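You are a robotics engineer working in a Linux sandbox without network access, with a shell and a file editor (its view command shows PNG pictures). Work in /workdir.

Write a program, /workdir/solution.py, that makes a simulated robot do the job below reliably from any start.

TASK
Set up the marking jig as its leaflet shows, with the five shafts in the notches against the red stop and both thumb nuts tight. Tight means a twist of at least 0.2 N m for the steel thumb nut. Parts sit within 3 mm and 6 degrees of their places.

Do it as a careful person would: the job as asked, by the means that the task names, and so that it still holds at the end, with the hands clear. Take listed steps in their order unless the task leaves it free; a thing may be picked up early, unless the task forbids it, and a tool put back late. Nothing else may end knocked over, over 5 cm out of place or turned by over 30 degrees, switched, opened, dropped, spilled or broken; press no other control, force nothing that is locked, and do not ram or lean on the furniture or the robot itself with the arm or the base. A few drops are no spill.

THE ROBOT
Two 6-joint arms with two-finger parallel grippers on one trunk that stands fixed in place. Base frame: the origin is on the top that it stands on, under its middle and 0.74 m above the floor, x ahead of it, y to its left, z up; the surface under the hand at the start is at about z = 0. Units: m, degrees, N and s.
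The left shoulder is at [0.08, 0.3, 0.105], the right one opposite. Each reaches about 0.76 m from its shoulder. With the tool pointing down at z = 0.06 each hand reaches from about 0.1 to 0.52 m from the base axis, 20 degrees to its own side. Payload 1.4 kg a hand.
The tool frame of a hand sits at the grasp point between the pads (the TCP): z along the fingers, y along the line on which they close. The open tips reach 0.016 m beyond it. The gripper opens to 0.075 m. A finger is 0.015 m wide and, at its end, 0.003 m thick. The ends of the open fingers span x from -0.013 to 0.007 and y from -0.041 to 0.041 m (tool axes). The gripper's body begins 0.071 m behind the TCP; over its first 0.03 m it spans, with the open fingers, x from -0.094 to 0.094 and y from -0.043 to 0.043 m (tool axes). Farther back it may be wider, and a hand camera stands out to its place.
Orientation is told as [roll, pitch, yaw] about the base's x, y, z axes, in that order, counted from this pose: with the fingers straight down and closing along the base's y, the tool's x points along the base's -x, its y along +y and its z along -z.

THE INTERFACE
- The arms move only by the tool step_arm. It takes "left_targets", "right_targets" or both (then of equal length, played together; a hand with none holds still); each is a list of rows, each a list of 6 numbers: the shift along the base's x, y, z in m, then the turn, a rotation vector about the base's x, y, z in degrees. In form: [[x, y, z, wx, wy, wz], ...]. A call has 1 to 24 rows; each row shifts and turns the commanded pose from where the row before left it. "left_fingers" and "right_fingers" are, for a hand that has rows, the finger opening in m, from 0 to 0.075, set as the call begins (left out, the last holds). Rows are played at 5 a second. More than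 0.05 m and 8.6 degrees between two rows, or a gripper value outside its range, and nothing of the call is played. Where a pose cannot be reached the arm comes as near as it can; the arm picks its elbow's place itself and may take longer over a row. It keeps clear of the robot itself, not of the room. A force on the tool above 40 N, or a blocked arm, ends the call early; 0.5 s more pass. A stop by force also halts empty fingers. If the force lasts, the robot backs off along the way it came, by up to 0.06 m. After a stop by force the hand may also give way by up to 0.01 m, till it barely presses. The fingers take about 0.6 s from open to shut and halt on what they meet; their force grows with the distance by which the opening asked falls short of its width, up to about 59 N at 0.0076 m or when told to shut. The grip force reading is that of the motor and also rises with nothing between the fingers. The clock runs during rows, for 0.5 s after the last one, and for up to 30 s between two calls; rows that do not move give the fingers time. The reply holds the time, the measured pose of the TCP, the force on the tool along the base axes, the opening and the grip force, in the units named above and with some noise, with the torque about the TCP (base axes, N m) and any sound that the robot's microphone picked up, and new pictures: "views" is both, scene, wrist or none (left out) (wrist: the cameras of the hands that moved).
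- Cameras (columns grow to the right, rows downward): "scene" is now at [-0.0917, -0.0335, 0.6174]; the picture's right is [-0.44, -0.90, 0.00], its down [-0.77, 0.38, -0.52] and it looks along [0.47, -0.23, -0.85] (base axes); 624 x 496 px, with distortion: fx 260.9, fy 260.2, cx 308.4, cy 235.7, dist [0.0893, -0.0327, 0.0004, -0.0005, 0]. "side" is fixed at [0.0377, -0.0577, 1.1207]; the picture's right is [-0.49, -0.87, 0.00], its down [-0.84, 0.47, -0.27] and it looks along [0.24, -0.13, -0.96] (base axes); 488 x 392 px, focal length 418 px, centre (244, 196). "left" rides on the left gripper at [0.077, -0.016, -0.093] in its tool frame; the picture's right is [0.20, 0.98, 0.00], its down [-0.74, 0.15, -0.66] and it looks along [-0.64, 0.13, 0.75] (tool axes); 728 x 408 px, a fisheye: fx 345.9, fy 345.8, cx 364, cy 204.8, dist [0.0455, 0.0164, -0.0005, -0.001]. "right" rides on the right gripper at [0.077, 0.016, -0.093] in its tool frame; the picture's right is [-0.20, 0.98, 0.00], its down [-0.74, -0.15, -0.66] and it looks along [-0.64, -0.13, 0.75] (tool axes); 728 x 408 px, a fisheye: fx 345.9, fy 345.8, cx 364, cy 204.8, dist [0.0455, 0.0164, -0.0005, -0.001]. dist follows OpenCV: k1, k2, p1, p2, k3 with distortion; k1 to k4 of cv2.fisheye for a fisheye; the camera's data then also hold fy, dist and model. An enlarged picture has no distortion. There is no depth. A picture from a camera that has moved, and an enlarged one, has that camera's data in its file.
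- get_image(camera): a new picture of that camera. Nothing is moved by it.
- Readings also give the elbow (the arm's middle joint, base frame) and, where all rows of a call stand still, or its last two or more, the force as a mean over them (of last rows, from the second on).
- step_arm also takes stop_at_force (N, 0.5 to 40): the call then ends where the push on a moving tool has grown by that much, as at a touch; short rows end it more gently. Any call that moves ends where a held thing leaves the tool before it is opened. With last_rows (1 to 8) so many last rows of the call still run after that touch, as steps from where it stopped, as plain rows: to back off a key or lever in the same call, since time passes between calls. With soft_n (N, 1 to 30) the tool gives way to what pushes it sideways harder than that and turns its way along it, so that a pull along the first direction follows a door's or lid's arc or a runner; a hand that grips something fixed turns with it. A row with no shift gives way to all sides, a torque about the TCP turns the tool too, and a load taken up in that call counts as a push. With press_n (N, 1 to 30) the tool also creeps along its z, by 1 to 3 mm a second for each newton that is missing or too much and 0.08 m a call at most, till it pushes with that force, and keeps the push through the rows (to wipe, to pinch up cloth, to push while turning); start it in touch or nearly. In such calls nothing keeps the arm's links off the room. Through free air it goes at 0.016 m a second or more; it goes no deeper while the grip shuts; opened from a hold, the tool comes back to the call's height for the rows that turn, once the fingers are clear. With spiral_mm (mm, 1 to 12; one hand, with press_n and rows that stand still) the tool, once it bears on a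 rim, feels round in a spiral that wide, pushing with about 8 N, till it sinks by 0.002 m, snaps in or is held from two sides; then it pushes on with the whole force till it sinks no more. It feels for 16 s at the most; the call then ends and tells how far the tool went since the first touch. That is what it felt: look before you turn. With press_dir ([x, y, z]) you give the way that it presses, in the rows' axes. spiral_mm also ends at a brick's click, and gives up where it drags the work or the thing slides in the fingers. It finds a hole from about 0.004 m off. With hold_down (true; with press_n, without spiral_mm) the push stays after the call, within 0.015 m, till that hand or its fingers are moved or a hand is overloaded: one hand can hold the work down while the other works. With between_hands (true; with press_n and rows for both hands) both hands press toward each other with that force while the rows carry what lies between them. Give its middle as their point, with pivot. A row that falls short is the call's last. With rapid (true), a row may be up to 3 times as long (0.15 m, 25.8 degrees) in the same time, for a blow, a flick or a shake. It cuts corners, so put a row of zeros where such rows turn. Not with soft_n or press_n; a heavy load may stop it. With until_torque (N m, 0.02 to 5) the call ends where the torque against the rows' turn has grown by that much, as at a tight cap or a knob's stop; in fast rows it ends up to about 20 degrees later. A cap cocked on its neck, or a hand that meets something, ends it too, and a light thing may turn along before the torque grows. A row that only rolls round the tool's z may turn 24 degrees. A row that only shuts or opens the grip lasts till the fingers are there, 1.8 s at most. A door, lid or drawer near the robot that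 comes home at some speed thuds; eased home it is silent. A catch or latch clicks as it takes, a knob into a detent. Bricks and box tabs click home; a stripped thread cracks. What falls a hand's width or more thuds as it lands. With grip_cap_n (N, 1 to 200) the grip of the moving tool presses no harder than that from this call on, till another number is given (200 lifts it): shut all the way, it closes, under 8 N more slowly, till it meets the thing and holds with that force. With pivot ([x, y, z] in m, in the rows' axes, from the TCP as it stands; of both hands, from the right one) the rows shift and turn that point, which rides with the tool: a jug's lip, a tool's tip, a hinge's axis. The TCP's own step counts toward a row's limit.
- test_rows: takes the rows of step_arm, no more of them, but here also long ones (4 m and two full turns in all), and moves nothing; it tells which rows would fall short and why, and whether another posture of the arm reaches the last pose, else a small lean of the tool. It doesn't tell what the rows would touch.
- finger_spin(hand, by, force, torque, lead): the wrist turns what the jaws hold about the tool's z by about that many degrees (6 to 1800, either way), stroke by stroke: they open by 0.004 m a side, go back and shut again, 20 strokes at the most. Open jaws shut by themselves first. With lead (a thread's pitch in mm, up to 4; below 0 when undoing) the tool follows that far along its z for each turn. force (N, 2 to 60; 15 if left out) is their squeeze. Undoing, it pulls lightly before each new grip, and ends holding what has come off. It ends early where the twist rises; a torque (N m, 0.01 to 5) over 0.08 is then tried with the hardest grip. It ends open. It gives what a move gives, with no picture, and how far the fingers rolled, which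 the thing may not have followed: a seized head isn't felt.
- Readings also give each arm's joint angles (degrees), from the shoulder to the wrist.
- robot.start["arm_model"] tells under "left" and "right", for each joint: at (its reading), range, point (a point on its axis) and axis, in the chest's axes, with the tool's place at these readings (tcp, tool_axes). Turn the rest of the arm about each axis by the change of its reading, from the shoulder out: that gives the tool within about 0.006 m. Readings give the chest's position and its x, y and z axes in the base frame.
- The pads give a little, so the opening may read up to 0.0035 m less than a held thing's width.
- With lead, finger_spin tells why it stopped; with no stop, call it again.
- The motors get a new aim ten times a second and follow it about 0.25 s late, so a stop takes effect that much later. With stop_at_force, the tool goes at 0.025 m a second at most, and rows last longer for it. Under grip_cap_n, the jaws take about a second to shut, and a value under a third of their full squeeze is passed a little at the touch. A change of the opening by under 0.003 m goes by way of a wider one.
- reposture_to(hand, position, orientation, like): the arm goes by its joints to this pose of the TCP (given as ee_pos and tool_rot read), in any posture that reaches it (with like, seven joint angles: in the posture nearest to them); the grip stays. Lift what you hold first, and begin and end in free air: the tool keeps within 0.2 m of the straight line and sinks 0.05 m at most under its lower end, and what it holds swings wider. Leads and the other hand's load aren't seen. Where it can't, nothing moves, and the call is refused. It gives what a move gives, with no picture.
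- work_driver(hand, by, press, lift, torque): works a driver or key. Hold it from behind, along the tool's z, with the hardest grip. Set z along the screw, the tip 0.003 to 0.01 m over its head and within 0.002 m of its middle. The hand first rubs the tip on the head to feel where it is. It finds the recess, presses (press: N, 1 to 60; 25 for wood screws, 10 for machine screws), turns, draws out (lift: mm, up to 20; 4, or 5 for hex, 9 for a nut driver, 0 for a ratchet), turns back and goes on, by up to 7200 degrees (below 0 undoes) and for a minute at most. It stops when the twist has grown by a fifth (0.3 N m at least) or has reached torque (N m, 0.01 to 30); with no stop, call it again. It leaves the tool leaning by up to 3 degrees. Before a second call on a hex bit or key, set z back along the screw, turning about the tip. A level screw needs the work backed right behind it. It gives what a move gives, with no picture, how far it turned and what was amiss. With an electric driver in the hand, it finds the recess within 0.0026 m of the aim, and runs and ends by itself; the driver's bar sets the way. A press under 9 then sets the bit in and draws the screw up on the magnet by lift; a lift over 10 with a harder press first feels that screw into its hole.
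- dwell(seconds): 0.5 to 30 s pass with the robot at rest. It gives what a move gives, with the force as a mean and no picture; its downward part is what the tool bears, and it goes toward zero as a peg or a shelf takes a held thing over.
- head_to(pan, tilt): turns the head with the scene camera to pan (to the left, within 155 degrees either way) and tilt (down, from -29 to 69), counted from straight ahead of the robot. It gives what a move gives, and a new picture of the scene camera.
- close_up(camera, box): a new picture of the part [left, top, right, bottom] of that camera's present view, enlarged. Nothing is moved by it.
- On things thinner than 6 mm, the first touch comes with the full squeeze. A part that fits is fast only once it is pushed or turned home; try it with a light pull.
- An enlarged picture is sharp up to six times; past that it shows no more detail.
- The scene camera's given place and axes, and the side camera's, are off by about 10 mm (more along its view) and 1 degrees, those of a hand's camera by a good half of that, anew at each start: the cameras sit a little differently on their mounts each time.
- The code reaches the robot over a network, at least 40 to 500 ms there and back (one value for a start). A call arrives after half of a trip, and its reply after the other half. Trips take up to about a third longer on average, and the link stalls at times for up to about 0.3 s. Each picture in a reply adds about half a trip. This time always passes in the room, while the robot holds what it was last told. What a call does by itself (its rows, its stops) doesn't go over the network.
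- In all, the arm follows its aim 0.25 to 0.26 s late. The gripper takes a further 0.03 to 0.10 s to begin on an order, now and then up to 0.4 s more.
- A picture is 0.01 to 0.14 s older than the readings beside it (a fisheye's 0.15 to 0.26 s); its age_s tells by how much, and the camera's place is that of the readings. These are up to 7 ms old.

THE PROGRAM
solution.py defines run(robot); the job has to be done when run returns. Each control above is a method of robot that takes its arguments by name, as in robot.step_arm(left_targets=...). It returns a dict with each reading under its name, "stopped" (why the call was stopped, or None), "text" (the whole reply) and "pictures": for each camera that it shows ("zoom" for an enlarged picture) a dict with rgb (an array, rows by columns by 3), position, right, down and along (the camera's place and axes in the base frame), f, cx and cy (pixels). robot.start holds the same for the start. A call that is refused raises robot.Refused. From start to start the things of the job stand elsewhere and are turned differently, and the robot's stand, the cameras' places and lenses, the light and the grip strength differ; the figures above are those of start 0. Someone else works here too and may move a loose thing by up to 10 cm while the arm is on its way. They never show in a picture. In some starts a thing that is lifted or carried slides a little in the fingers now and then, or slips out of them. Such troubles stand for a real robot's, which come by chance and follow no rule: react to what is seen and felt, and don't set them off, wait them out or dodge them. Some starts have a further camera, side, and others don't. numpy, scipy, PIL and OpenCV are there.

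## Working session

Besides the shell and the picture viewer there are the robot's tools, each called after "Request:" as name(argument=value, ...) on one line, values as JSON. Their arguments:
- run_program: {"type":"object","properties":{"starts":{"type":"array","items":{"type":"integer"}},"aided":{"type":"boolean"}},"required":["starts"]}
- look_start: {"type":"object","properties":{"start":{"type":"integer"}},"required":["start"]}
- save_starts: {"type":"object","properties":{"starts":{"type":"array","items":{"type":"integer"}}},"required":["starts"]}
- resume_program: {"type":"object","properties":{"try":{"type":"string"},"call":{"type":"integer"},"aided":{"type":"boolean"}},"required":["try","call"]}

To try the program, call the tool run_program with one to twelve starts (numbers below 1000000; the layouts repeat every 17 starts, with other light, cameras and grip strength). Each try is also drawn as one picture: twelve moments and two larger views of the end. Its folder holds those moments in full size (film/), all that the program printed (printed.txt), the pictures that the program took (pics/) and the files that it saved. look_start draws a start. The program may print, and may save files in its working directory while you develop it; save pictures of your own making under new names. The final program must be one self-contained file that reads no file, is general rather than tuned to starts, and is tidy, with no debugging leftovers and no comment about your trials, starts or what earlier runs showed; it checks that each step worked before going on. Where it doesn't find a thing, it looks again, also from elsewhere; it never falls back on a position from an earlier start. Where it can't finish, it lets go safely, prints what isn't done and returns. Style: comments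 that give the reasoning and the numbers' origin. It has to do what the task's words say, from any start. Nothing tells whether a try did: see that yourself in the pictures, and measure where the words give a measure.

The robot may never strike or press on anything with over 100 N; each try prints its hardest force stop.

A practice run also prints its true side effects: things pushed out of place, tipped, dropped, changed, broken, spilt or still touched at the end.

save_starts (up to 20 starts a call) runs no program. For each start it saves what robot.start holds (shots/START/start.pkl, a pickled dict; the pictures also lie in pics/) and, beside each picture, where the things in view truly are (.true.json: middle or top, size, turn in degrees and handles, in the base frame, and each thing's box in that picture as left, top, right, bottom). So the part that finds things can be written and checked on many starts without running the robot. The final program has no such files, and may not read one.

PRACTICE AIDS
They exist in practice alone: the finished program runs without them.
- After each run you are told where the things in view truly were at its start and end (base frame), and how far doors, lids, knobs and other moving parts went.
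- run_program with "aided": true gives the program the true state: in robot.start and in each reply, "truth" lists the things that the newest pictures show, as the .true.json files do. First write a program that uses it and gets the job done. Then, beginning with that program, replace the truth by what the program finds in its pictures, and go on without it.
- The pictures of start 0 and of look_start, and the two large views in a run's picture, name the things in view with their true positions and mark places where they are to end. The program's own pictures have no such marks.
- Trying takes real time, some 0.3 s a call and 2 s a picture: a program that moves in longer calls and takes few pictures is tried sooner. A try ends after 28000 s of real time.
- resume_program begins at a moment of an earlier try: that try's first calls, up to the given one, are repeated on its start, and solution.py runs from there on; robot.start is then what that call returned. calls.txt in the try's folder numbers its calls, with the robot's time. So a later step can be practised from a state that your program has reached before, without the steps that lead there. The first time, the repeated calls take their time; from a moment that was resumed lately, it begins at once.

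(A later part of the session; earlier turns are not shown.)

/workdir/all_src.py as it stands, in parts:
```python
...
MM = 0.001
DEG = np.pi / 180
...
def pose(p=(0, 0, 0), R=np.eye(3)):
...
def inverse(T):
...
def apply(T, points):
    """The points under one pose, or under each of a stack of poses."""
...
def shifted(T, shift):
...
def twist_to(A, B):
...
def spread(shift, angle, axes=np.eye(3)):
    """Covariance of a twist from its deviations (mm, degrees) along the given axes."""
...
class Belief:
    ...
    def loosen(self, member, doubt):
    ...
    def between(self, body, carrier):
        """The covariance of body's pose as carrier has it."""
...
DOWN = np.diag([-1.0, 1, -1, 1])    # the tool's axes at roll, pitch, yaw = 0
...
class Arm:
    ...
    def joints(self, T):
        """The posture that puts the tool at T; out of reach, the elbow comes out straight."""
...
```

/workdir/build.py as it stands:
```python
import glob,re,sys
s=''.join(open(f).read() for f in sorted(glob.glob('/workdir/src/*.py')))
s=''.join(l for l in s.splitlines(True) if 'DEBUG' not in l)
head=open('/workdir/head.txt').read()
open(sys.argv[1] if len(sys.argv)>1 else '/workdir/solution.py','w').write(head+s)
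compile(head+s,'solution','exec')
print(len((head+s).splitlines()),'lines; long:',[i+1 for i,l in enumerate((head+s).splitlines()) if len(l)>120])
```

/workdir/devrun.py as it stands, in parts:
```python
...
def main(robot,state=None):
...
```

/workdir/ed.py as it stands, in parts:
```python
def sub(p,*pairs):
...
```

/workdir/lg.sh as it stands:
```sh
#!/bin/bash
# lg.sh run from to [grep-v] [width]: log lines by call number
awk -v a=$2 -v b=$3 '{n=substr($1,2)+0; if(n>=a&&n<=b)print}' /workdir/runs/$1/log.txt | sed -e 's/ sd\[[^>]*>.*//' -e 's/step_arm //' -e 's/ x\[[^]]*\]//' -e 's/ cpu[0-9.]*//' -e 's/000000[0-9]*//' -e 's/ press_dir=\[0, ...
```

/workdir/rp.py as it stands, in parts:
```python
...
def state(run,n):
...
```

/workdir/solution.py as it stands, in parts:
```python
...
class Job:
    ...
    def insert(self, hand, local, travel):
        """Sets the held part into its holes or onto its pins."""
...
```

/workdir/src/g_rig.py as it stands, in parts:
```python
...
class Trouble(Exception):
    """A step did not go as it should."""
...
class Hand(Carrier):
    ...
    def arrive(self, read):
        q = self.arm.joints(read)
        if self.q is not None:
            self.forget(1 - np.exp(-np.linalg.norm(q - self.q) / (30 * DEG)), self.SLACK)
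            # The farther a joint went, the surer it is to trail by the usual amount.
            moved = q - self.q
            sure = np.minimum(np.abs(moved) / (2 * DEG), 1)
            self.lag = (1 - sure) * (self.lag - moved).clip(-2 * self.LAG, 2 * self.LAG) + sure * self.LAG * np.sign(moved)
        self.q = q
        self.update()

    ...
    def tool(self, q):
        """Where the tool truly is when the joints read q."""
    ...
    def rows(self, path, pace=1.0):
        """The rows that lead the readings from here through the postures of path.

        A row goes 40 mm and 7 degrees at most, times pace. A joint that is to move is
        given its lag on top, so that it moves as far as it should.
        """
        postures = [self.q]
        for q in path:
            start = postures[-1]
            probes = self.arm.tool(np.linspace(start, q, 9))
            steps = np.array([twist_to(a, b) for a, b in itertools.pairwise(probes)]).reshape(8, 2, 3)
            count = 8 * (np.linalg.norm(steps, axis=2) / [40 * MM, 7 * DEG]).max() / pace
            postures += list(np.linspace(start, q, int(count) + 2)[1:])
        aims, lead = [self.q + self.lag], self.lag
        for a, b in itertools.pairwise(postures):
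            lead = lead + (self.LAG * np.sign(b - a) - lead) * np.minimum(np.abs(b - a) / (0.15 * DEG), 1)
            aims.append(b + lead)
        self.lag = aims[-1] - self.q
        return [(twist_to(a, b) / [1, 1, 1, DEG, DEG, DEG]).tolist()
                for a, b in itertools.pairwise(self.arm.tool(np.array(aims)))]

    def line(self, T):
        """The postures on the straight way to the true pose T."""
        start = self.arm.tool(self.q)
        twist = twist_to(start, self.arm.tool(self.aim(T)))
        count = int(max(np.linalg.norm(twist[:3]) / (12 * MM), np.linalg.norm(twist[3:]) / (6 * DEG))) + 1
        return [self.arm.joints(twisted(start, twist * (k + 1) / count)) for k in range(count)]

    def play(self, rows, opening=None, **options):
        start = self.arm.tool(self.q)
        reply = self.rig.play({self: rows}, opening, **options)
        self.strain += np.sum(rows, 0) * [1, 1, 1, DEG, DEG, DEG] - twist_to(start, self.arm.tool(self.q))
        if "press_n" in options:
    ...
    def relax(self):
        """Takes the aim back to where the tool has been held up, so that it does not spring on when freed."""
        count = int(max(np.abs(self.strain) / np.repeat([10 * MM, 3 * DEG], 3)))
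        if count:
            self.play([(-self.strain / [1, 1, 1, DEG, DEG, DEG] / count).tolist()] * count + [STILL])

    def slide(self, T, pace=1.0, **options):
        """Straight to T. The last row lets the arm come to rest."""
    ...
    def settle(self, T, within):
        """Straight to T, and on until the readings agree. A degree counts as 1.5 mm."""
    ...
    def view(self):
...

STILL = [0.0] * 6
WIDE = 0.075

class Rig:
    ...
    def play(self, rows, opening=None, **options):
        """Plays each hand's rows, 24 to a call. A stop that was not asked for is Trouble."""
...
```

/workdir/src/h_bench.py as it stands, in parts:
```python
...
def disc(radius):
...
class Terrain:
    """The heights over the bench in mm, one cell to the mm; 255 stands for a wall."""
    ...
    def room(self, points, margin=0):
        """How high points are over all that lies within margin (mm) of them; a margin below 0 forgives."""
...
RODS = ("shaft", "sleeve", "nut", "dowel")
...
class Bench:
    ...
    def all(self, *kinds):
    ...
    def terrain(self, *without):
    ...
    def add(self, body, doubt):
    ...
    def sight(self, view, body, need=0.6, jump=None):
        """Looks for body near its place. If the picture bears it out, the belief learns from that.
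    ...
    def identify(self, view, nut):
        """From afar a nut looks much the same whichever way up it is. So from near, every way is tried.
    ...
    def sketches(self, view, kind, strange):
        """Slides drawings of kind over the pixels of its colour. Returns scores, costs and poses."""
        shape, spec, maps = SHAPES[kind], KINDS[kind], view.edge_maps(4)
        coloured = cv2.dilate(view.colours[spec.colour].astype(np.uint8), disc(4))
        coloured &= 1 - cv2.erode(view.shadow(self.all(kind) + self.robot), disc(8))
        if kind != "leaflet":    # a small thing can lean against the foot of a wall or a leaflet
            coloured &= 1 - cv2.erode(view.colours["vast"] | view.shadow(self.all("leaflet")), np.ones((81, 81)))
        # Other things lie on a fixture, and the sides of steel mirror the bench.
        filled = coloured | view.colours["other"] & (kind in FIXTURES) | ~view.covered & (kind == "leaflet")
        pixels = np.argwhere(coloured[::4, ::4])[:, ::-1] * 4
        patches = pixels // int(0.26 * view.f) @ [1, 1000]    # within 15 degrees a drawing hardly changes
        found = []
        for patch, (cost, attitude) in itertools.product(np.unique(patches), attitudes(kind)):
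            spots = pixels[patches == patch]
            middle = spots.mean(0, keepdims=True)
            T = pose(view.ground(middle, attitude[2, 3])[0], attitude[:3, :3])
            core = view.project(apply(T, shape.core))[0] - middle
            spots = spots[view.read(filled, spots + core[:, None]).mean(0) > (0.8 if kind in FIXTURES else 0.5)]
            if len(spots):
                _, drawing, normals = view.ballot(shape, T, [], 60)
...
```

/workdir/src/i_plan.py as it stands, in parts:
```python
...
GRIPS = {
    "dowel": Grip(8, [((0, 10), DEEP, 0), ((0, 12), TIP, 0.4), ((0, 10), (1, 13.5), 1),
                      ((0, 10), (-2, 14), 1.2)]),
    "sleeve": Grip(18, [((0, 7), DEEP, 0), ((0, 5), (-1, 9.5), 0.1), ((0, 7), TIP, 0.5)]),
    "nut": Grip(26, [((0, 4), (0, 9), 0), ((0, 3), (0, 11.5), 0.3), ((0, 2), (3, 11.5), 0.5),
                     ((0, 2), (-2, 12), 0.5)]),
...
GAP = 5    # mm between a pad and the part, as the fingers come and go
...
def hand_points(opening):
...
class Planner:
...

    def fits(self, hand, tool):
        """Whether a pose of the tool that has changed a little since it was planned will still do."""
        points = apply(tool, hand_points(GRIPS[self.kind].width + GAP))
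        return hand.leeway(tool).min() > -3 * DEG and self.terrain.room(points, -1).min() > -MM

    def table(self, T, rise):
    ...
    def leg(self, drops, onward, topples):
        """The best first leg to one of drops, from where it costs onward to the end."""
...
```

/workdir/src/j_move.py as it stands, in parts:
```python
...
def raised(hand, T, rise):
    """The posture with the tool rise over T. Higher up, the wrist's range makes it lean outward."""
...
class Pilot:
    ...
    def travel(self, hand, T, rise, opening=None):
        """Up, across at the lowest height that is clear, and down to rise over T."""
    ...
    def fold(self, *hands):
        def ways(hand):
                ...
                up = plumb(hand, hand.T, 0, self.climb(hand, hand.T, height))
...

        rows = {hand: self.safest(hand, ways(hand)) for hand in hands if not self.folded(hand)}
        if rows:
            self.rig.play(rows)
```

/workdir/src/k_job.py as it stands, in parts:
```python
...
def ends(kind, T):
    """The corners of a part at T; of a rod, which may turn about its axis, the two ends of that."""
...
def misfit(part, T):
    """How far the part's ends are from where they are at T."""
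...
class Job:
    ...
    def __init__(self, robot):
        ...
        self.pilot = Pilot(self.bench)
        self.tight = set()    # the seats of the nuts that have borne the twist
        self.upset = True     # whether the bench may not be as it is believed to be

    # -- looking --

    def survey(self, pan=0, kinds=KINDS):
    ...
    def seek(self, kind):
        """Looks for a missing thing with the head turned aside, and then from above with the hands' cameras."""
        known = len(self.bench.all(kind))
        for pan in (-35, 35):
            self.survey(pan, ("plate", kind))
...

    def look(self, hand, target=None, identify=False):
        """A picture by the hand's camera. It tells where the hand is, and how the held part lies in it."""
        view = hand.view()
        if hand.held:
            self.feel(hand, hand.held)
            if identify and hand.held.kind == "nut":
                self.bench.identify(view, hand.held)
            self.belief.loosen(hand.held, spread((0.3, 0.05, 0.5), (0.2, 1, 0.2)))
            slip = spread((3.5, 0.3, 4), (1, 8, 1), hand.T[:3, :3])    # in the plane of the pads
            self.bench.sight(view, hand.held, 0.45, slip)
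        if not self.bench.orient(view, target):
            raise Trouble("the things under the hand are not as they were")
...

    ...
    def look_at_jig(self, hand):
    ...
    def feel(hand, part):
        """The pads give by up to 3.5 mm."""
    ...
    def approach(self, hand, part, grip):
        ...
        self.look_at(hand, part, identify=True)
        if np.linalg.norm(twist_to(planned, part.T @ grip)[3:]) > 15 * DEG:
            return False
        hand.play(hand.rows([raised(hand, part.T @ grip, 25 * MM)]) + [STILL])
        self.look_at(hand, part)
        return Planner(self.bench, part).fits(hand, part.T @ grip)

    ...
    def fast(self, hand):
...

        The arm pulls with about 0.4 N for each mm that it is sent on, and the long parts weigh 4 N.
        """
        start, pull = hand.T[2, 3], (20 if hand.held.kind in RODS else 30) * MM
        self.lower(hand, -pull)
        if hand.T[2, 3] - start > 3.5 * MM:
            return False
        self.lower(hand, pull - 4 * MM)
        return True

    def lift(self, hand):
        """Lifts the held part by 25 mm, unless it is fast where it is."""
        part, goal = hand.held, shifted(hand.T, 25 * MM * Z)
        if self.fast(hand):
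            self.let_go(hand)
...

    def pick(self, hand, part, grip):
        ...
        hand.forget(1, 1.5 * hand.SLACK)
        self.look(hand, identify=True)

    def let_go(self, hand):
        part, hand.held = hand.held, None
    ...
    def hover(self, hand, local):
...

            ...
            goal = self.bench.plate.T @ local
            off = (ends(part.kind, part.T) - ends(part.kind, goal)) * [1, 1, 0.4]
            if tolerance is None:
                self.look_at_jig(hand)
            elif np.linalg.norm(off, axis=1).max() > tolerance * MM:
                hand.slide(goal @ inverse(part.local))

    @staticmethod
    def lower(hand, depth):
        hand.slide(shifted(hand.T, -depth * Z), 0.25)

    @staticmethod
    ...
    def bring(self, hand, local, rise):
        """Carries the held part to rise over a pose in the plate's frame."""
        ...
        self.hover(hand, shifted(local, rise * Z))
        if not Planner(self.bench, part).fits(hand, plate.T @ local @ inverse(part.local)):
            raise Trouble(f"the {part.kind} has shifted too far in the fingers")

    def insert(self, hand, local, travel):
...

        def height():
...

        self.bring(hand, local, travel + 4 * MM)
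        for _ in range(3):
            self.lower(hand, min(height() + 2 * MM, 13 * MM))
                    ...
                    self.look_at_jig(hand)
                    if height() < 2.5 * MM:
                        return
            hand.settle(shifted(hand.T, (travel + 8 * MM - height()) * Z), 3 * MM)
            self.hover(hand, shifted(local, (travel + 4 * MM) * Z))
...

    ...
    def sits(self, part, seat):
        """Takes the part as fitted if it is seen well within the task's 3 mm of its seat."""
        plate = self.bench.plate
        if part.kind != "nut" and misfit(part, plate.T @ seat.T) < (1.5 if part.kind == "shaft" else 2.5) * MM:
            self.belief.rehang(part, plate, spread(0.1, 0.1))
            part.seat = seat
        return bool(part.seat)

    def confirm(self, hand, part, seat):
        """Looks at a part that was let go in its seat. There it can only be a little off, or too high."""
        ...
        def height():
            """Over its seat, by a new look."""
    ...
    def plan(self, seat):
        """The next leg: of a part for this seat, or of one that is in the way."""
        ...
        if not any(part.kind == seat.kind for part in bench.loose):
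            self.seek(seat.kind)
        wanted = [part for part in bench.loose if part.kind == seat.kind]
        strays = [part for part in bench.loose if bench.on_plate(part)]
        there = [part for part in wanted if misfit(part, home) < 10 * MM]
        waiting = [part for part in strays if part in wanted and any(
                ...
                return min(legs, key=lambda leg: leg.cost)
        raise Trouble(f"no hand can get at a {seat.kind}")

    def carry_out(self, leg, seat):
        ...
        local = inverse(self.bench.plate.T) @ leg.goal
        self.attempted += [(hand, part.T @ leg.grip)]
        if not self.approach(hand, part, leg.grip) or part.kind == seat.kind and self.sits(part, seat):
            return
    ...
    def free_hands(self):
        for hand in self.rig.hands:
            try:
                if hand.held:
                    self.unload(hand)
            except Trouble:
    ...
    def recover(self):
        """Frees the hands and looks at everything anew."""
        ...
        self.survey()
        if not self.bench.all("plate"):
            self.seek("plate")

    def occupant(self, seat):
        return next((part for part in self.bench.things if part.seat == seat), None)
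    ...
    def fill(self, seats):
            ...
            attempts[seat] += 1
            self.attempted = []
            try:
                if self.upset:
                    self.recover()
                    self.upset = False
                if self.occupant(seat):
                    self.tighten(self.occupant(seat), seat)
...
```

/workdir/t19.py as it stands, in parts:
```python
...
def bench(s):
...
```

```bash
cd /workdir && cat > t36.py <<'E'
from lib import *
a=Arm(1)
for p,r in (((230.5,-136.3,60.9),(0.2,-3.8,-26.6)),((230.5,-133.3,80.9),(0.2,-3.8,-26.6)),((375.3,-87,54.4),(2.3,.4,69)),((373.6,-84.9,57.6),(2.4,.3,69)),((375.3,-87,74.4),(2.3,.4,69)),((340.4,-121.9,41.1),(-1.4,.8,-173.1)),((340.3,-121.6,43.1),(-2.1,.1,-172.9))):
    T=pose(np.array(p)*MM,Rotation.from_euler('xyz',r,degrees=True).as_matrix())@DOWN
    print(np.round(a.joints(T)/DEG,1))
E
OMP_NUM_THREADS=1 python3 t36.py; ./lg.sh 015_start7 30 47 | cut -c1-170; grep -n "would fall short" -r runs/016_start4 runs/017_start4 | head -3
```

```text
[-66.1  58.6  31.1  87.5   2.6  39.5]
[-66.   63.1  17.5  96.6   2.6  39.4]
[-45.8  55.6  39.   87.3  -1.3 114.8]
[-45.8  54.8  39.8  87.5  -1.3 114.8]
[-45.8  58.3  29.2  94.4  -1.3 114.8]
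[ -61.4   57.5   38.6   85.     1.3 -111.6]
[ -61.3   59.8   33.7   88.5    0.9 -111.6]
[30] see dowel* s0.51 n30 z1.2 off[-0.6 0.3 -0.5 -0.4 0.9 -0.0]
[30] orient share0 fit0.79 s0.72 n300 z0.6 off[0.5 -0.1 0.7 -0.0 0.1 0.1] ra,bo,nu,sl,nu,pl,sh,sh,do
[30] see rack s0.78 n292 z1.1 off[0.1 -0.1 0.2 -0.0 0.2 0.0]
[30] see board s0.82 n388 z1.8 off[0.1 0.2 0.4 0.1 -0.2 0.0]
[30] see nut s0.71 n97 z0.3 off[0.0 -0.0 -0.0 -0.0 -0.1 -0.0]
[30] INSERT
[30] look tool[369.3 74.8 62.2] held[0.6 0.0 19.0] z[-0.14 0.01 -0.99] dowel@plate[103.1 283.9 44.2] z[0.022 -0.004 1.000] TRUE[105.5 283.0 44.0] tilt0
[31] .  l11[-163.4 -211.9 26.2 -3.2 -2.9 14.3] ->[225.0 -134.7 94.8][-4.0 -8.5 -26.3] F[-1 3 -2] M[-0.05 0.06 -0.06] w6.5 
[32] see dowel* s0.63 n26 z1.1 off[0.1 0.1 0.4 -0.4 -0.6 0.1]
[32] orient share0 fit0.81 s0.73 n364 z1.5 off[2.2 -0.2 2.8 -0.2 -0.5 0.0] ra,pl,bo,ba,sh,sh,sh
[32] see rack s0.69 n364 z0.8 off[0.3 0.3 0.6 -0.0 -0.1 0.0]
[32] see board s0.82 n196 z0.9 off[0.1 0.2 0.1 -0.0 -0.0 0.0]
[32] see plate s0.76 n565 z1.1 off[-0.4 0.0 0.6 -0.0 -0.0 0.0]
[32] look tool[200.3 -142.6 91.4] held[0.5 0.2 18.6] z[-0.13 0.01 -0.99] dowel@plate[-48.1 53.4 73.2] z[-0.045 0.109 0.993] TRUE[-47.9 53.8 73.0] tilt6
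[33] .  l4[3.3 -2.9 -34.4 6.3 2.2 -0.2] ->[228.1 -138.2 61.7][0.6 -4.1 -26.9] F[1 -1 1] M[-0.02 0.00 -0.03] w6.5 
[34] see dowel* s0.81 n25 z0.3 off[-0.0 0.0 0.1 0.1 -0.2 0.0]
[34] orient share0 fit0.83 s0.77 n338 z0.7 off[0.8 0.3 0.5 -0.0 -0.0 0.0] ra,pl,bo,nu,ba,sh,sh
[34] see rack s0.74 n326 z1.2 off[0.4 0.2 0.5 -0.0 0.0 0.0]
[34] see board s0.85 n199 z0.9 off[0.1 0.1 -0.0 -0.0 -0.0 0.0]
[34] see plate s0.81 n482 z0.6 off[-0.0 -0.1 -0.0 0.1 0.1 -0.0]
[34] look tool[203.1 -146.4 56.4] held[0.5 0.2 18.4] z[-0.12 0.01 -0.99] dowel@plate[-45.7 51.9 38.1] z[-0.011 0.005 1.000] TRUE[-44.7 52.0 38.0] tilt1
[35] .  l2[3.0 1.3 -0.7 0.1 0.8 0.1] ->[230.7 -135.5 57.4][0.8 -3.5 -26.9] F[1 -2 1] M[0.04 -0.05 -0.01] w6.5 
[36] .  l2[-2.1 -3.7 5.6 -0.6 -0.2 0.1] ->[230.7 -135.5 57.4][0.9 -3.5 -26.9] F[0 -1 0] M[-0.02 0.01 0.03] w6.5 
[37] .  l2[-0.2 -2.1 4.2 -0.5 -0.1 -0.1] ->[230.8 -135.4 57.6][0.7 -3.5 -26.8] F[1 -2 -0] M[0.06 0.00 0.01] w6.5 
[38] .  l2[0.7 -1.8 4.0 -0.3 -0.1 -0.0] ->[231.0 -136.2 61.3][0.3 -3.7 -26.9] F[-1 1 -1] M[0.02 -0.05 -0.01] w6.5 
[39] .  l2[0.5 -1.1 0.7 0.1 -0.1 0.2] ->[231.0 -136.2 61.4][0.3 -3.7 -26.9] F[-1 0 0] M[0.00 0.00 0.02] w6.5 
[40] .  l2[0.5 -1.0 0.3 0.1 -0.0 0.1] ->[230.9 -136.7 61.8][0.2 -4.0 -26.6] F[3 -8 2] M[0.05 0.02 -0.03] w6.5 
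[41] .  l2[-0.2 -0.8 -0.2 0.4 0.3 -0.0] ->[230.5 -136.0 60.5][0.2 -3.7 -26.6] F[-4 9 -3] M[-0.02 -0.08 0.02] w6.5 
[41] TROUBLE the dowel has shifted too far in the fingers
[41] RECOVER
[41] SAVED recover
[41] UNLOAD
[42] . f=0.0 l3 ->[230.5 -136.3 60.9][0.2 -3.8 -26.6] F[-1 -0 -2] M[0.02 -0.01 0.02] w6.5 
[43] .  l3[0.2 3.0 19.9 -0.3 -0.1 0.0] ->[230.6 -136.3 60.9][0.2 -3.8 -26.6] F[-0 1 -0] M[0.04 -0.06 0.02] w6.5 
[44] .  l3[0.3 -1.3 -13.9 -0.5 -0.2 0.0] ->[231.0 -138.0 56.3][-0.7 -4.8 -26.6] F[1 -3 4] M[0.03 -0.07 -0.04] w6.5 
[44] LET_GO
[45] . f=0.018 l3 ->[230.8 -137.9 54.4][-0.6 -4.5 -26.7] F[-1 -1 1] M[0.05 -0.04 0.02] w17.7 
[46] .  l3[1.3 3.4 33.7 -3.8 -1.0 0.2] ->[232.5 -134.4 79.7][-3.2 -6.8 -26.0] F[-1 -1 -0] M[0.03 -0.01 0.00] w17.7 
[46] TROUBLE the dowel does not come away
[47] .  l24[100.4 435.6 288.4 -5.6 -65.0 31.2] ->[332.6 300.4 368.7][-0.2 -76.7 0.0] F[0 1 1] M[-0.02 0.07 -0.09] w17.7 
runs/016_start4/printed.txt:2:0.1735 0.175 -49 [-48. -11. 139.  49.  -0.  -1.] {'stopped': None, 'text': "left hand would fall short: row 9, 10 (row 9: the arm would meet the robot's body; short by 0.006 m and 0.0 degrees; no clear posture reaches the last pose from here; it does with the tool turned by [1.0, 15.0, -1.0] degrees about the base axes)", 'left hand would fall short': "row 9, 10 (row 9: the arm would meet the robot's body; short by 0.006 m and 0.0 degrees; no clear posture reaches the last pose from here; it does with the tool turned by [1.0, 15.0, -1.0] degrees about the base axes)"}
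runs/016_start4/printed.txt:5:0.19 0.3 0 [  0. -21. 146.  52.  -0.   0.] {'stopped': None, 'text': "left hand would fall short: row 3, 4, 5, 6, 7, 8, 9, 10 (row 3: the arm would meet the robot's body; short by 0.004 m and 0.0 degrees; no clear posture reaches the last pose from here; it does with the tool turned by [-21.0, 21.0, -1.0] degrees about the base axes)", 'left hand would fall short': "row 3, 4, 5, 6, 7, 8, 9, 10 (row 3: the arm would meet the robot's body; short by 0.004 m and 0.0 degrees; no clear posture reaches the last pose from here; it does with the tool turned by [-21.0, 21.0, -1.0] degrees about the base axes)"}
runs/016_start4/printed.txt:6:0.16 0.3 0 [  0. -29. 151.  56.  -0.   0.] {'stopped': None, 'text': "left hand would fall short: row 1, 2, 3, 4, 5, 6, 7, 8, 9, 10 (row 1: the arm would meet the robot's body; short by 0.009 m and 0.0 degrees; no clear posture reaches the last pose from here; it does with the tool turned by [21.0, 21.0, 1.0] degrees about the base axes)", 'left hand would fall short': "row 1, 2, 3, 4, 5, 6, 7, 8, 9, 10 (row 1: the arm would meet the robot's body; short by 0.009 m and 0.0 degrees; no clear posture reaches the last pose from here; it does with the tool turned by [21.0, 21.0, 1.0] degrees about the base axes)"}grep: runs/017_start4/limits.pkl: binary file matches
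```

```bash
cd /workdir && cat > e1.py <<'E'
from ed import *
sub('src/k_job.py',
'''        self.tight = set()    # the seats of the nuts that have borne the twist
        self.upset = True     # whether the bench may not be as it is believed to be
''','''        self.tight = set()        # the seats of the nuts that have borne the twist
        self.rehearsed = set()    # the hands that have seen the jig from near
        self.attempted = []       # the hands and tool poses of the present attempt
        self.surveyed = False     # whether that attempt began with a look over the whole bench
''',
'''        view = hand.view()
        if hand.held:
            self.feel(hand, hand.held)
            if identify and hand.held.kind == "nut":
                self.bench.identify(view, hand.held)
            self.belief.loosen(hand.held, spread((0.3, 0.05, 0.5), (0.2, 1, 0.2)))
            slip = spread((3.5, 0.3, 4), (1, 8, 1), hand.T[:3, :3])    # in the plane of the pads
            self.bench.sight(view, hand.held, 0.45, slip)
        if not''','''        view, part = hand.view(), hand.held
        if part:
            self.feel(hand, part)
            if identify and part.kind == "nut":
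                self.bench.identify(view, part)
            self.belief.loosen(part, spread((0.3, 0.05, 0.5), (0.2, 1, 0.2)))
            # It slips in the plane of the pads, and mostly downward.
            slip = spread((1.2, 0.3, 1.2), (0.5, 5, 0.5), hand.T[:3, :3]) + spread((0, 0, 4), 0)
            seen = self.bench.sight(view, part, 0.45, slip)
            if seen.support < 0.45 and seen.count > 60 and self.bench.sight(view, part, 0.45, 9 * slip).support < 0.45:
                raise Trouble(f"the {part.kind} is not seen in the fingers")
        if not''',
'''        if np.linalg.norm(twist_to(planned, part.T @ grip)[3:]) > 15 * DEG:
            return False
''','''        if np.linalg.norm(twist_to(planned, part.T @ grip)[3:]) > 15 * DEG or self.bench.stale and not self.surveyed:
            return False
''',
'''        return Planner(self.bench, part).fits(hand, part.T @ grip)''',
'''        return Planner(self.bench, part).fits(hand, part.T @ grip, 20 * MM)''',
'''        The arm pulls with about 0.4 N for each mm that it is sent on, and the long parts weigh 4 N.
        """
        start, pull = hand.T[2, 3], (20 if hand.held.kind in RODS else 30) * MM
        self.lower(hand, -pull)
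        if hand.T[2, 3] - start > 3.5 * MM:
            return False
''','''        The arm pulls with about 0.4 N for each mm that it is sent on, and the long parts weigh 4 N.
        At the end of a joint's range the hand does not rise either, but then it does not pull.
        """
        start, pull = hand.T[2, 3], (20 if hand.held.kind in RODS else 30) * MM
        force = self.lower(hand, -pull)[hand.name + "_ft_force"][2]
        if hand.T[2, 3] - start > 3.5 * MM or force > -4:
            return False
''',
'''        part, goal = hand.held, shifted(hand.T, 25 * MM * Z)
''','''        part, goal = hand.held, hand.tool(raised(hand, hand.T, 25 * MM))
''',
'''        self.look(hand, identify=True)

    def let_go''','''        if part.kind == "dowel":    # over the board it is easily mistaken for the hole it has left
            self.feel(hand, part)
        else:
            self.look(hand, identify=True)

    def let_go''',
'''            off = (ends(part.kind, part.T) - ends(part.kind, goal)) * [1, 1, 0.4]
            if tolerance is None:
                self.look_at_jig(hand)
            elif np.linalg.norm(off, axis=1).max() > tolerance * MM:
                hand.slide(goal @ inverse(part.local))
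''','''            off = np.linalg.norm((ends(part.kind, part.T) - ends(part.kind, goal)) * [1, 1, 0.4], axis=1).max() / MM
            if tolerance is None:
                self.look_at_jig(hand)
            elif off > 5 and 1 <= tolerance < 2:
                raise Trouble(f"the {part.kind} is held up over the jig")
            elif off > tolerance:
                hand.slide(goal @ inverse(part.local))
''',
'''        hand.slide(shifted(hand.T, -depth * Z), 0.25)
''','''        return hand.slide(shifted(hand.T, -depth * Z), 0.25)
''',
'''fits(hand, plate.T @ local @ inverse(part.local)):
            raise Trouble(f"the {part.kind} has shifted too far in the fingers")''',
'''fits(hand, plate.T @ local @ inverse(part.local), 0):
            raise Trouble(f"the {part.kind} does not fit as it lies in the fingers")''',
'''        self.bring(hand, local, travel + 4 * MM)
        for _ in range(3):''','''        def height_when_in():
            """A camera leaves doubt along its line of sight; what is in its holes is not off sideways."""
            off, doubt = part.at - (plate.T @ local)[:3, 3], self.belief.between(part, plate)
            return height() - doubt[2, :2] @ np.linalg.solve(doubt[:2, :2] + (0.4 * MM) ** 2 * np.eye(2), off[:2])

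        self.bring(hand, local, travel + 4 * MM)
        for _ in range(3):''',
'''                    if height() < 2.5 * MM:
                        return
            hand.settle(''','''                    if height_when_in() < 2.5 * MM:
                        return
            hand.relax()
            hand.settle(''',
'''        """Takes the part as fitted if it is seen well within the task's 3 mm of its seat."""
        plate = self.bench.plate
        if part.kind != "nut" and misfit(part, plate.T @ seat.T) < (1.5 if part.kind == "shaft" else 2.5) * MM:
''','''        """Takes the part as fitted if it is seen well within the task's 3 mm of its seat.

        A shaft has to reach the stop too, which has a millimetre of play on its dowels.
        """
        plate = self.bench.plate
        short = part.kind == "shaft" and apply(inverse(plate.T), part.at)[1] < seat.T[1, 3] - 1.2 * MM
        if part.kind != "nut" and misfit(part, plate.T @ seat.T) < 2.5 * MM and not short:
''',
'''            self.seek(seat.kind)
        wanted = [part for part in bench.loose if part.kind == seat.kind]
''','''            self.seek(seat.kind)
            bench.unchart([part for part in bench.loose if part.kind == seat.kind])
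        wanted = [part for part in bench.loose if part.kind == seat.kind]
''',
'''        raise Trouble(f"no hand can get at a {seat.kind}")
''','''        if bench.unchart(wanted):
            return self.plan(seat)
        raise Trouble(f"no hand can get at a {seat.kind}")
''',
'''        self.attempted += [(hand, part.T @ leg.grip)]
        if not self.approach''','''        if leg.topple is None and hand not in self.rehearsed:
            # Till a hand has been there, its joints' offsets leave it open whether it reaches the seat.
            self.rehearsed.add(hand)
            self.pilot.travel(hand, leg.goal @ leg.grip, 0.07, GRIPS[part.kind].opening)
            self.look_at_jig(hand)
            return
        self.attempted += [(hand, part.T @ leg.grip)]
        if not self.approach''',
'''        for hand in self.rig.hands:
            try:
                if hand.held:''','''        for hand in self.rig.hands:
            try:
                hand.relax()
                if hand.held:''',
'''            self.attempted = []
            try:
                if self.upset:
                    self.recover()
                    self.upset = False
''','''            self.attempted, self.surveyed = [], self.bench.stale
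            try:
                if self.bench.stale:
                    self.recover()
''',
'''                self.upset = True
''','''                self.bench.stale = True
''',
'''        if not self.bench.all("plate"):
            self.seek("plate")
''','''        if not self.bench.all("plate"):
            self.seek("plate")
        self.bench.stale = False
''',
'''        for pan in (-35, 35):''','''        for pan in (0, -35, 35):''',
'''"""Looks for a missing thing with the head turned aside, and then from above with the hands' cameras."""''',
'''"""Looks for a missing thing with the head, ahead and aside, then from above with the hands' cameras."""''',
)
sub('src/i_plan.py',
'''    def fits(self, hand, tool):
        """Whether a pose of the tool that has changed a little since it was planned will still do."""
        points = apply(tool, hand_points(GRIPS[self.kind].width + GAP))
        return hand.leeway(tool).min() > -3 * DEG and self.terrain.room(points, -1).min() > -MM
''','''    def fits(self, hand, tool, rise):
        """Whether a pose of the tool that has changed a little since it was planned will still do."""
        points = apply(tool, hand_points(GRIPS[self.kind].width + GAP))
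        leeway = hand.leeway(np.array([tool, shifted(tool, rise * Z)])).min()
        return leeway > -3 * DEG and self.terrain.room(points, -1).min() > -MM
''')
sub('src/h_bench.py',
'''disc(4))
DEBUG = None''','''disc(4))

    def unchart(self, parts):
        """Low clutter right at a part is most likely that part, charted before it was found. True if there was any."""
        own = Terrain(parts).maps[0]
        doubtful = (cv2.dilate(own, disc(25)) > 0) & (self.clutter > 0) & (self.clutter <= 50)
        self.clutter[doubtful] = 0
        return doubtful.any()
DEBUG = None''')
sub('src/g_rig.py',
'''            self.lag = (1 - sure) * (self.lag - moved).clip(-2 * self.LAG, 2 * self.LAG) + sure * self.LAG * np.sign(moved)
''','''            reckoned = (self.lag - moved).clip(-2 * self.LAG, 2 * self.LAG)
            self.lag = (1 - sure) * reckoned + sure * self.LAG * np.sign(moved)
''',
'''        start = self.arm.tool(self.q)
        reply = self.rig.play({self: rows}, opening, **options)
        self.strain += np.sum(rows, 0) * [1, 1, 1, DEG, DEG, DEG] - twist_to(start, self.arm.tool(self.q))
        if "press_n" in options:
            self.strain[2] = -reply[self.name + "_ft_force"][2] / self.SPRING
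        if reply["stopped"]:    # a stop takes the aim back to the tool
            self.strain[:] = 0
        return reply
''','''        start = self.arm.tool(self.q)
        strain, self.strain = self.strain, np.zeros(6)
        reply = self.rig.play({self: rows}, opening, **options)
        if not reply["stopped"]:    # a stop takes the aim back to the tool
            self.strain = strain + np.sum(rows, 0) * ROW - twist_to(start, self.arm.tool(self.q))
            if "press_n" in options:
                self.strain[2] = -reply[self.name + "_ft_force"][2] / self.SPRING
        return reply
''',
'''[(twist_to(a, b) / [1, 1, 1, DEG, DEG, DEG]).tolist()
                for a, b in itertools.pairwise(self.arm.tool(np.array(aims)))]''',
'''[(twist_to(a, b) / ROW).tolist() for a, b in itertools.pairwise(self.arm.tool(np.array(aims)))]''',
'''(-self.strain / [1, 1, 1, DEG, DEG, DEG] / count)''','''(-self.strain / ROW / count)''',
'''STILL = [0.0] * 6
''','''ROW = np.repeat([1, DEG], 3)    # a row's units
STILL = [0.0] * 6
''')
sub('src/j_move.py',
'''        if rows:
            self.rig.play(rows)''','''        if rows:
            self.rig.play(rows)
        for hand in rows:
            hand.strain[:] = 0''')
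E
python3 e1.py && python3 build.py /tmp/x.py && cat t30.py && sed -n 1,40p lib.py
```

```text
2260 lines; long: []
"""planner dry run on saved first states: t30.py run..."""
from rp import *
import sys,time
def tilt(T): return round(np.degrees(np.arccos(np.clip(abs(T[2,2]),0,1))))
def dry(job):
    b=job.bench; plate=b.plate; out=[]
    for seat in SEATS:
        T=plate.T@seat.T; txt=seat.kind+':'
        for n in range(6):
            job.seek=lambda kind:(_ for _ in ()).throw(Trouble('missing'))
            try: leg=job.plan(seat)
            except Trouble as e:
                P=[Planner(b,x) for x in b.loose if x.kind==seat.kind]
                txt+=f' FAIL({e} pick {[round(p.picks[0].min(),1) for p in P]} seat {P and P[0].arrival(seat)[0].min()})'; leg=None; break
            txt+=f" {leg.part.kind*(leg.part.kind!=seat.kind)}{leg.hand.name[0]}{leg.cost:.1f}({tilt(leg.part.T@leg.grip)},{tilt(leg.goal@leg.grip)})"
            if leg.topple is None: break
            G=leg.goal; a=round(np.degrees(np.arccos(np.clip(G[2,2],-1,1)))); txt+=f'>{a}'
            leg.part.T=leg.topple@G
        P=[leg.part] if leg and leg.topple is None else [x for x in b.loose if x.kind==seat.kind]
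        if P:
          p=P[0]; p.parent=plate; p.T=T; p.seat=seat
          if seat.kind=='nut':
            try: h,g,a=Planner(b,p).stroke(T); txt+=f' S{h.name[0]}{tilt(T@g)}/{a/DEG:.0f}'
            except Trouble: txt+=' NOSTROKE'
        out.append(txt)
    return ' | '.join(out)
if __name__=='__main__':
    for r in sys.argv[1:]:
        t0=time.time(); print(r,dry(state(r,21)),round(time.time()-t0),flush=True)
import glob
def source(upto='z'):
    return ''.join(open(f).read() for f in sorted(glob.glob('/workdir/src/*.py')) if f.split('/')[-1][0]<=upto)
_s=source()
try:
    if open('/workdir/all_src.py').read()!=_s: open('/workdir/all_src.py','w').write(_s)
except OSError: pass
exec(compile(_s,'/workdir/all_src.py','exec'))
np.set_printoptions(suppress=True,linewidth=200,precision=2)
U=np.array([1e3]*3+[180/np.pi]*3)
def read_pose(r,h): return pose(r[h+'_ee_pos'],Rotation.from_euler('xyz',r[h+'_tool_rot'],degrees=True).as_matrix())@DOWN
def draw(view,bodies,others=(),scale=1,im=None):
    im=view.rgb[:,:,::-1].copy(); im=(255*(im/255.)**0.75).astype('u1')
    im=cv2.resize(im,None,fx=scale,fy=scale,interpolation=cv2.INTER_CUBIC)
    for b in bodies:
        _,px,n,_=view.samples(b.shape,b.T,[o for o in [*bodies,*others] if o is not b])
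        if not len(px): continue
        o,w=view.match(px,n,2)
        for p,oo,ww in zip(px,o,w):
            q=(p+0.5)*scale-0.5
            cv2.circle(im,(int(round(q[0]*8)),int(round(q[1]*8))),6,(0,255,0) if abs(oo)<1.2 and ww>.4 else (0,0,255),-1,cv2.LINE_AA,3)
    return im
KIND={'jig plate':'plate','locating dowel':'dowel','brass sleeve':'sleeve','notched rail':'rail','red stop':'stop','clamp bar':'bar','steel shaft':'shaft','steel thumb nut':'nut','peg board':'board'}
def truth_body(t):
    k=KIND[t['name']]; c=np.array(t['centre'],float); R=turn(Z*t['yaw']*DEG)
    if k in('plate','board'): c[2]=0
    else: c[2]=np.mean(t['foot_top_z']) if not t['tilt'] else c[2]
    if k=='shaft': R=R@turn(X*-90*DEG)
    if k=='nut' and t['tilt']==180: R=turn(X*np.pi)
    return Body(k,pose(c,R))
```

```bash
cd /workdir && cat rp.py | head -50; ls runs/*/state21.pkl; (OMP_NUM_THREADS=1 timeout 550 python3 t30.py 015_start0 015_start1 015_start2 015_start3 015_start4 015_start5 > /tmp/a.txt 2>&1 & OMP_NUM_THREADS=1 timeout 550 python3 t30.py 015_start6 015_start7 015_start8 015_start9 015_start10 015_start11 > /tmp/b.txt 2>&1; wait); cat /tmp/a.txt /tmp/b.txt
```

```text
"""offline helpers: recorded pictures by call number"""
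import json,glob,re,pickle,os
from lib import *
def pics(run):
    d=f'/workdir/runs/{run}'; zs=sorted(glob.glob(d+'/pics/*_zoom.png'),key=lambda f:int(f.split('/')[-1].split('_')[0]))
    calls=[int(l.split()[0]) for l in open(d+'/calls.txt') if 'close_up' in l]
    return dict(zip(calls[-len(zs):],zs))
def loadpic(f):
    j=json.load(open(f[:-4]+'.json')); j['rgb']=cv2.imread(f)[:,:,::-1].copy(); return j
def load(path,robot=None):
    class Q(pickle.Unpickler):
        def persistent_load(s,k): return SHAPES[k]
    job=Q(open(path,'rb')).load(); job.rig.robot=robot; return job
def state(run,n):
    ns=[int(f.split('state')[-1][:-4]) for f in glob.glob(f'/workdir/runs/{run}/state*.pkl')]
    return load(f'/workdir/runs/{run}/state{max(k for k in ns if k<=n)}.pkl')
def width(run,n):
    w=None
    for l in open(f'/workdir/runs/{run}/log.txt'):
        m=re.match(r'\[(\d+) .* w([\d.]+)',l)
        if m and int(m[1])<=n: w=float(m[2])*MM
    return w
def at(job,run,n,side):
    h=job.rig.hands[side]; p=loadpic(pics(run)[n]); h.width=width(run,n)
    h.arrive(camera_pose(p)@inverse(h.nominal)); return h,View(p,h,h.mount)
def overview(job,run,n):
    """the head overview whose last tile is call n"""
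    P=pics(run); head=job.rig.head
    return Overview([loadpic(P[k]) for k in range(n-9,n+1)],head,inverse(head.read))
015_start0 dowel: r0.2(7,8) | dowel: r0.8(22,23) | stop: r0.1(0,0) | rail: r0.3(0,0) | rail: r0.1(0,0) | sleeve: r0.2(0,0) | sleeve: r0.2(1,0) | shaft: r0.2(5,0) | shaft: r0.2(2,0) | shaft: r0.2(2,0) | shaft: r0.3(3,0) | shaft: l2.9(5,7)>90 r0.2(0,0) | bar: r0.2(0,0) | nut: r0.0(1,0) Sr0/180 | nut: r0.3(8,8) Sr0/180 6
Traceback (most recent call last):
  File "/workdir/t30.py", line 29, in <module>
    t0=time.time(); print(r,dry(state(r,21)),round(time.time()-t0),flush=True)
                            ~~~^^^^^^^^^^^^^
  File "/workdir/t30.py", line 6, in dry
    b=job.bench; plate=b.plate; out=[]
                       ^^^^^^^
  File "/workdir/all_src.py", line 1172, in plate
    raise Trouble("the plate is not in sight")
lib.Trouble: the plate is not in sight
Traceback (most recent call last):
  File "/workdir/t30.py", line 29, in <module>
    t0=time.time(); print(r,dry(state(r,21)),round(time.time()-t0),flush=True)
                            ~~~^^^^^^^^^^^^^
  File "/workdir/t30.py", line 6, in dry
    b=job.bench; plate=b.plate; out=[]
                       ^^^^^^^
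  File "/workdir/all_src.py", line 1172, in plate
    raise Trouble("the plate is not in sight")
lib.Trouble: the plate is not in sightls: cannot access 'runs/*/state21.pkl': No such file or directory
```

```bash
cd /workdir && for r in runs/015*; do echo $r $(ls $r | grep state | sed 's/state//;s/.pkl//' | sort -n | head -4); done; ls runs/006_start12 | head; ls *.py | tr '\n' ' '; ls *.pkl st* 2>/dev/null | head -30
```

```text
runs/015_start0 0 20 49 77
runs/015_start1 0
runs/015_start10 0 20 45 73
runs/015_start11 0
runs/015_start2 0 20 43 61
runs/015_start3 0 20 73 94
runs/015_start4 0 20 43 67
runs/015_start5 0 20 42 75
runs/015_start6 0
runs/015_start7 0 20 41 59
runs/015_start8 0
runs/015_start9 0 20 71 91
calls.txt
film
film.png
pics
printed.txt
solution.py
all_src.py build.py crops.py dat.py dev.py devrun.py e1.py ed.py fing.py fing2.py kin.py lib.py montage.py ortho1.py parshapes.py q.py rp.py show.py sol_main.py solution.py t1.py t10.py t11.py t12.py t13.py t14.py t15.py t16.py t17.py t18.py t19.py t2.py t20.py t21.py t22.py t23.py t24.py t25.py t26.py t27.py t28.py t29.py t3.py t30.py t31.py t32.py t33.py t34.py t35.py t36.py t4.py t5.py t6.py t7.py t8.py t9.py e0.pkl
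ea.pkl
eb.pkl
ex.pkl
f1.pkl
f2.pkl
fing.pkl
limits_b.pkl
nuts.pkl

start0:
pics
```

```bash
cd /workdir && cat > dev_solution.py <<'E'
import sys; sys.path.insert(0,'/workdir')
from devrun import *
Job.ATTEMPTS=8
def run(robot): main(robot)
E
cp dev_solution.py solution.py; sed -i 's/print(r,dry(state(r,21))/print(r,dry(state(r,int(os.environ.get("N",21))))/' t30.py; (OMP_NUM_THREADS=1 timeout 550 python3 t30.py 015_start2 015_start3 015_start4 015_start5 > /tmp/a.txt 2>&1 & OMP_NUM_THREADS=1 timeout 550 python3 t30.py 015_start7 015_start9 015_start10 > /tmp/b.txt 2>&1; wait); cat /tmp/a.txt /tmp/b.txt
```

```text
015_start2 dowel: l0.6(15,15) | dowel: l2.1(37,38) | stop: r0.1(0,0) | rail: r0.3(0,0) | rail: r0.1(0,0) | sleeve: r0.3(1,0) | sleeve: l3.8(45,45) | shaft: r0.2(0,0) | shaft: r0.5(2,0) | shaft: r0.5(1,0) | shaft: r0.3(2,0) | shaft: l3.2(20,22)>90 r0.2(0,0) | bar: r0.1(0,0) | nut: r0.1(6,7) Sr0/180 | nut: r7.9(3,0)>180 r5.4(38,38)>104 r1.1(28,30) Sr0/180 38
015_start3 dowel: l0.0(1,0) | dowel: l0.0(0,0) | stop: r0.4(15,15) | rail: r0.4(8,8) | rail: l1.0(15,15) | sleeve: l0.2(1,0) | sleeve: l0.5(15,15) | shaft: l0.2(5,0) | shaft: l0.4(1,0) | shaft: l0.4(2,0) | shaft: l0.5(2,0) | shaft: l3.3(5,22) | bar: r0.8(7,8) | nut: l0.0(0,0) Sl0/180 | nut: l2.0(4,52) Sr0/180 5
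015_start4 dowel: l0.0(0,0) | dowel: l0.0(0,0) | stop: r0.1(0,0) | rail: r0.3(0,0) | rail: r0.1(0,0) | sleeve: l0.3(8,8) | sleeve: l0.2(1,0) | shaft: l0.2(1,0) | shaft: l0.2(1,0) | shaft: l0.2(2,0) | shaft: l0.8(7,8) | shaft: FAIL(no hand can get at a shaft pick [np.float64(inf)] seat 0.20418873497443382) | bar: l0.1(0,0) | nut: l0.1(7,7) Sl0/180 | nut: l1.3(29,30) Sl0/180 5
015_start5 dowel: r0.2(8,8) | dowel: r0.7(15,15) | stop: r0.2(0,0) | rail: r0.3(0,0) | rail: r0.1(0,0) | sleeve: r0.2(1,0) | sleeve: r0.3(8,7) | shaft: r0.2(5,0) | shaft: r0.4(1,0) | shaft: r0.4(1,0) | shaft: r0.2(1,0) | shaft: r2.4(9,8) | bar: r0.2(0,0) | nut: r0.1(2,0) Sr0/180 | nut: r1.2(23,30) Sr0/180 4
015_start7 dowel: l0.2(7,7) | dowel: r0.5(15,15) | stop: r0.0(0,0) | rail: r0.2(0,0) | rail: r0.0(0,0) | sleeve: l0.9(23,23) | sleeve: r0.2(0,0) | shaft: r0.6(6,8) | shaft: r0.3(2,0) | shaft: r0.3(1,0) | shaft: r0.4(2,0) | shaft: r1.3(0,0) | bar: r0.0(0,0) | nut: r0.0(1,0) Sr0/180 | nut: r0.1(8,7) Sr0/180 5
015_start9 dowel: l0.0(0,0) | dowel: l0.0(1,0) | stop: r0.0(1,0) | rail: r0.2(0,0) | rail: r0.0(0,0) | sleeve: l0.2(0,0) | sleeve: r0.3(8,7) | shaft: l0.2(1,0) | shaft: l0.2(1,0) | shaft: l0.3(2,0) | shaft: l0.5(7,7) | shaft: l0.5(0,0) | bar: r0.1(0,0) | nut: l0.0(1,0) Sl0/180 | nut: l5.8(37,38)>104 l1.2(21,37) Sr0/180 20
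015_start10 dowel: l0.1(7,7) | dowel: l0.5(15,15) | stop: r0.1(0,0) | rail: r0.3(1,0) | rail: l0.3(8,7) | sleeve: l0.2(0,0) | sleeve: r0.3(8,7) | shaft: l0.3(2,7) | shaft: l0.5(1,0) | shaft: r0.5(1,0) | shaft: r0.4(9,7) | shaft: FAIL(no hand can get at a shaft pick [np.float64(inf)] seat 0.2136644850181217) | bar: r0.1(0,0) | nut: l0.0(1,0) Sr0/180 | nut: l5.6(37,38)>104 l1.1(28,30) Sr0/180 17
```

```bash
cd /workdir && cat > t37.py <<'E'
from rp import *
import sys
run=sys.argv[1]; job=state(run,int(sys.argv[2])); b=job.bench
for t in b.things: print(t.kind,np.round(t.at*1e3),np.round(t.T[:3,2],2))
m=b.terrain().maps[0]
im=cv2.applyColorMap((m.clip(0,63)*4).astype('u1'),cv2.COLORMAP_TURBO)
im[(b.clutter>0)&(b.clutter<255)&(np.indices(m.shape).sum(0)%4==0)]=255
im=im[200:850,350:1550][::-1,::-1]
s=cv2.imread(sorted(glob.glob(f'runs/{run}/s0*.jpg'))[0]); s=cv2.resize(s,None,fx=1200/s.shape[1],fy=1200/s.shape[1],interpolation=cv2.INTER_AREA)
cv2.imwrite('v/m1.png',np.vstack([im,s]))
E
OMP_NUM_THREADS=1 python3 t37.py 015_start4 21 | grep shaft; cp v/m1.png v/m2.png;  OMP_NUM_THREADS=1 python3 t37.py 015_start10 21 | grep shaft
```

```text
shaft [164. 288.   6.] [-0.77  0.64  0.01]
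shaft [175. 184.   6.] [-0.67  0.74 -0.  ]
shaft [281. 340.  21.] [ 1.   -0.06  0.01]
shaft [278. 276.  20.] [ 1.   -0.07  0.02]
shaft [284. 373.  19.] [-1.    0.08 -0.04]
shaft [176. 285.   6.] [0.84 0.54 0.03]
shaft [ 15. 134.   6.] [0.89 0.44 0.1 ]
shaft [225. 120.  20.] [ 1.   -0.01  0.02]
shaft [225.  88.  20.] [ 1.   -0.01  0.02]
shaft [224. 152.  20.] [ 1.   -0.01  0.02]
```

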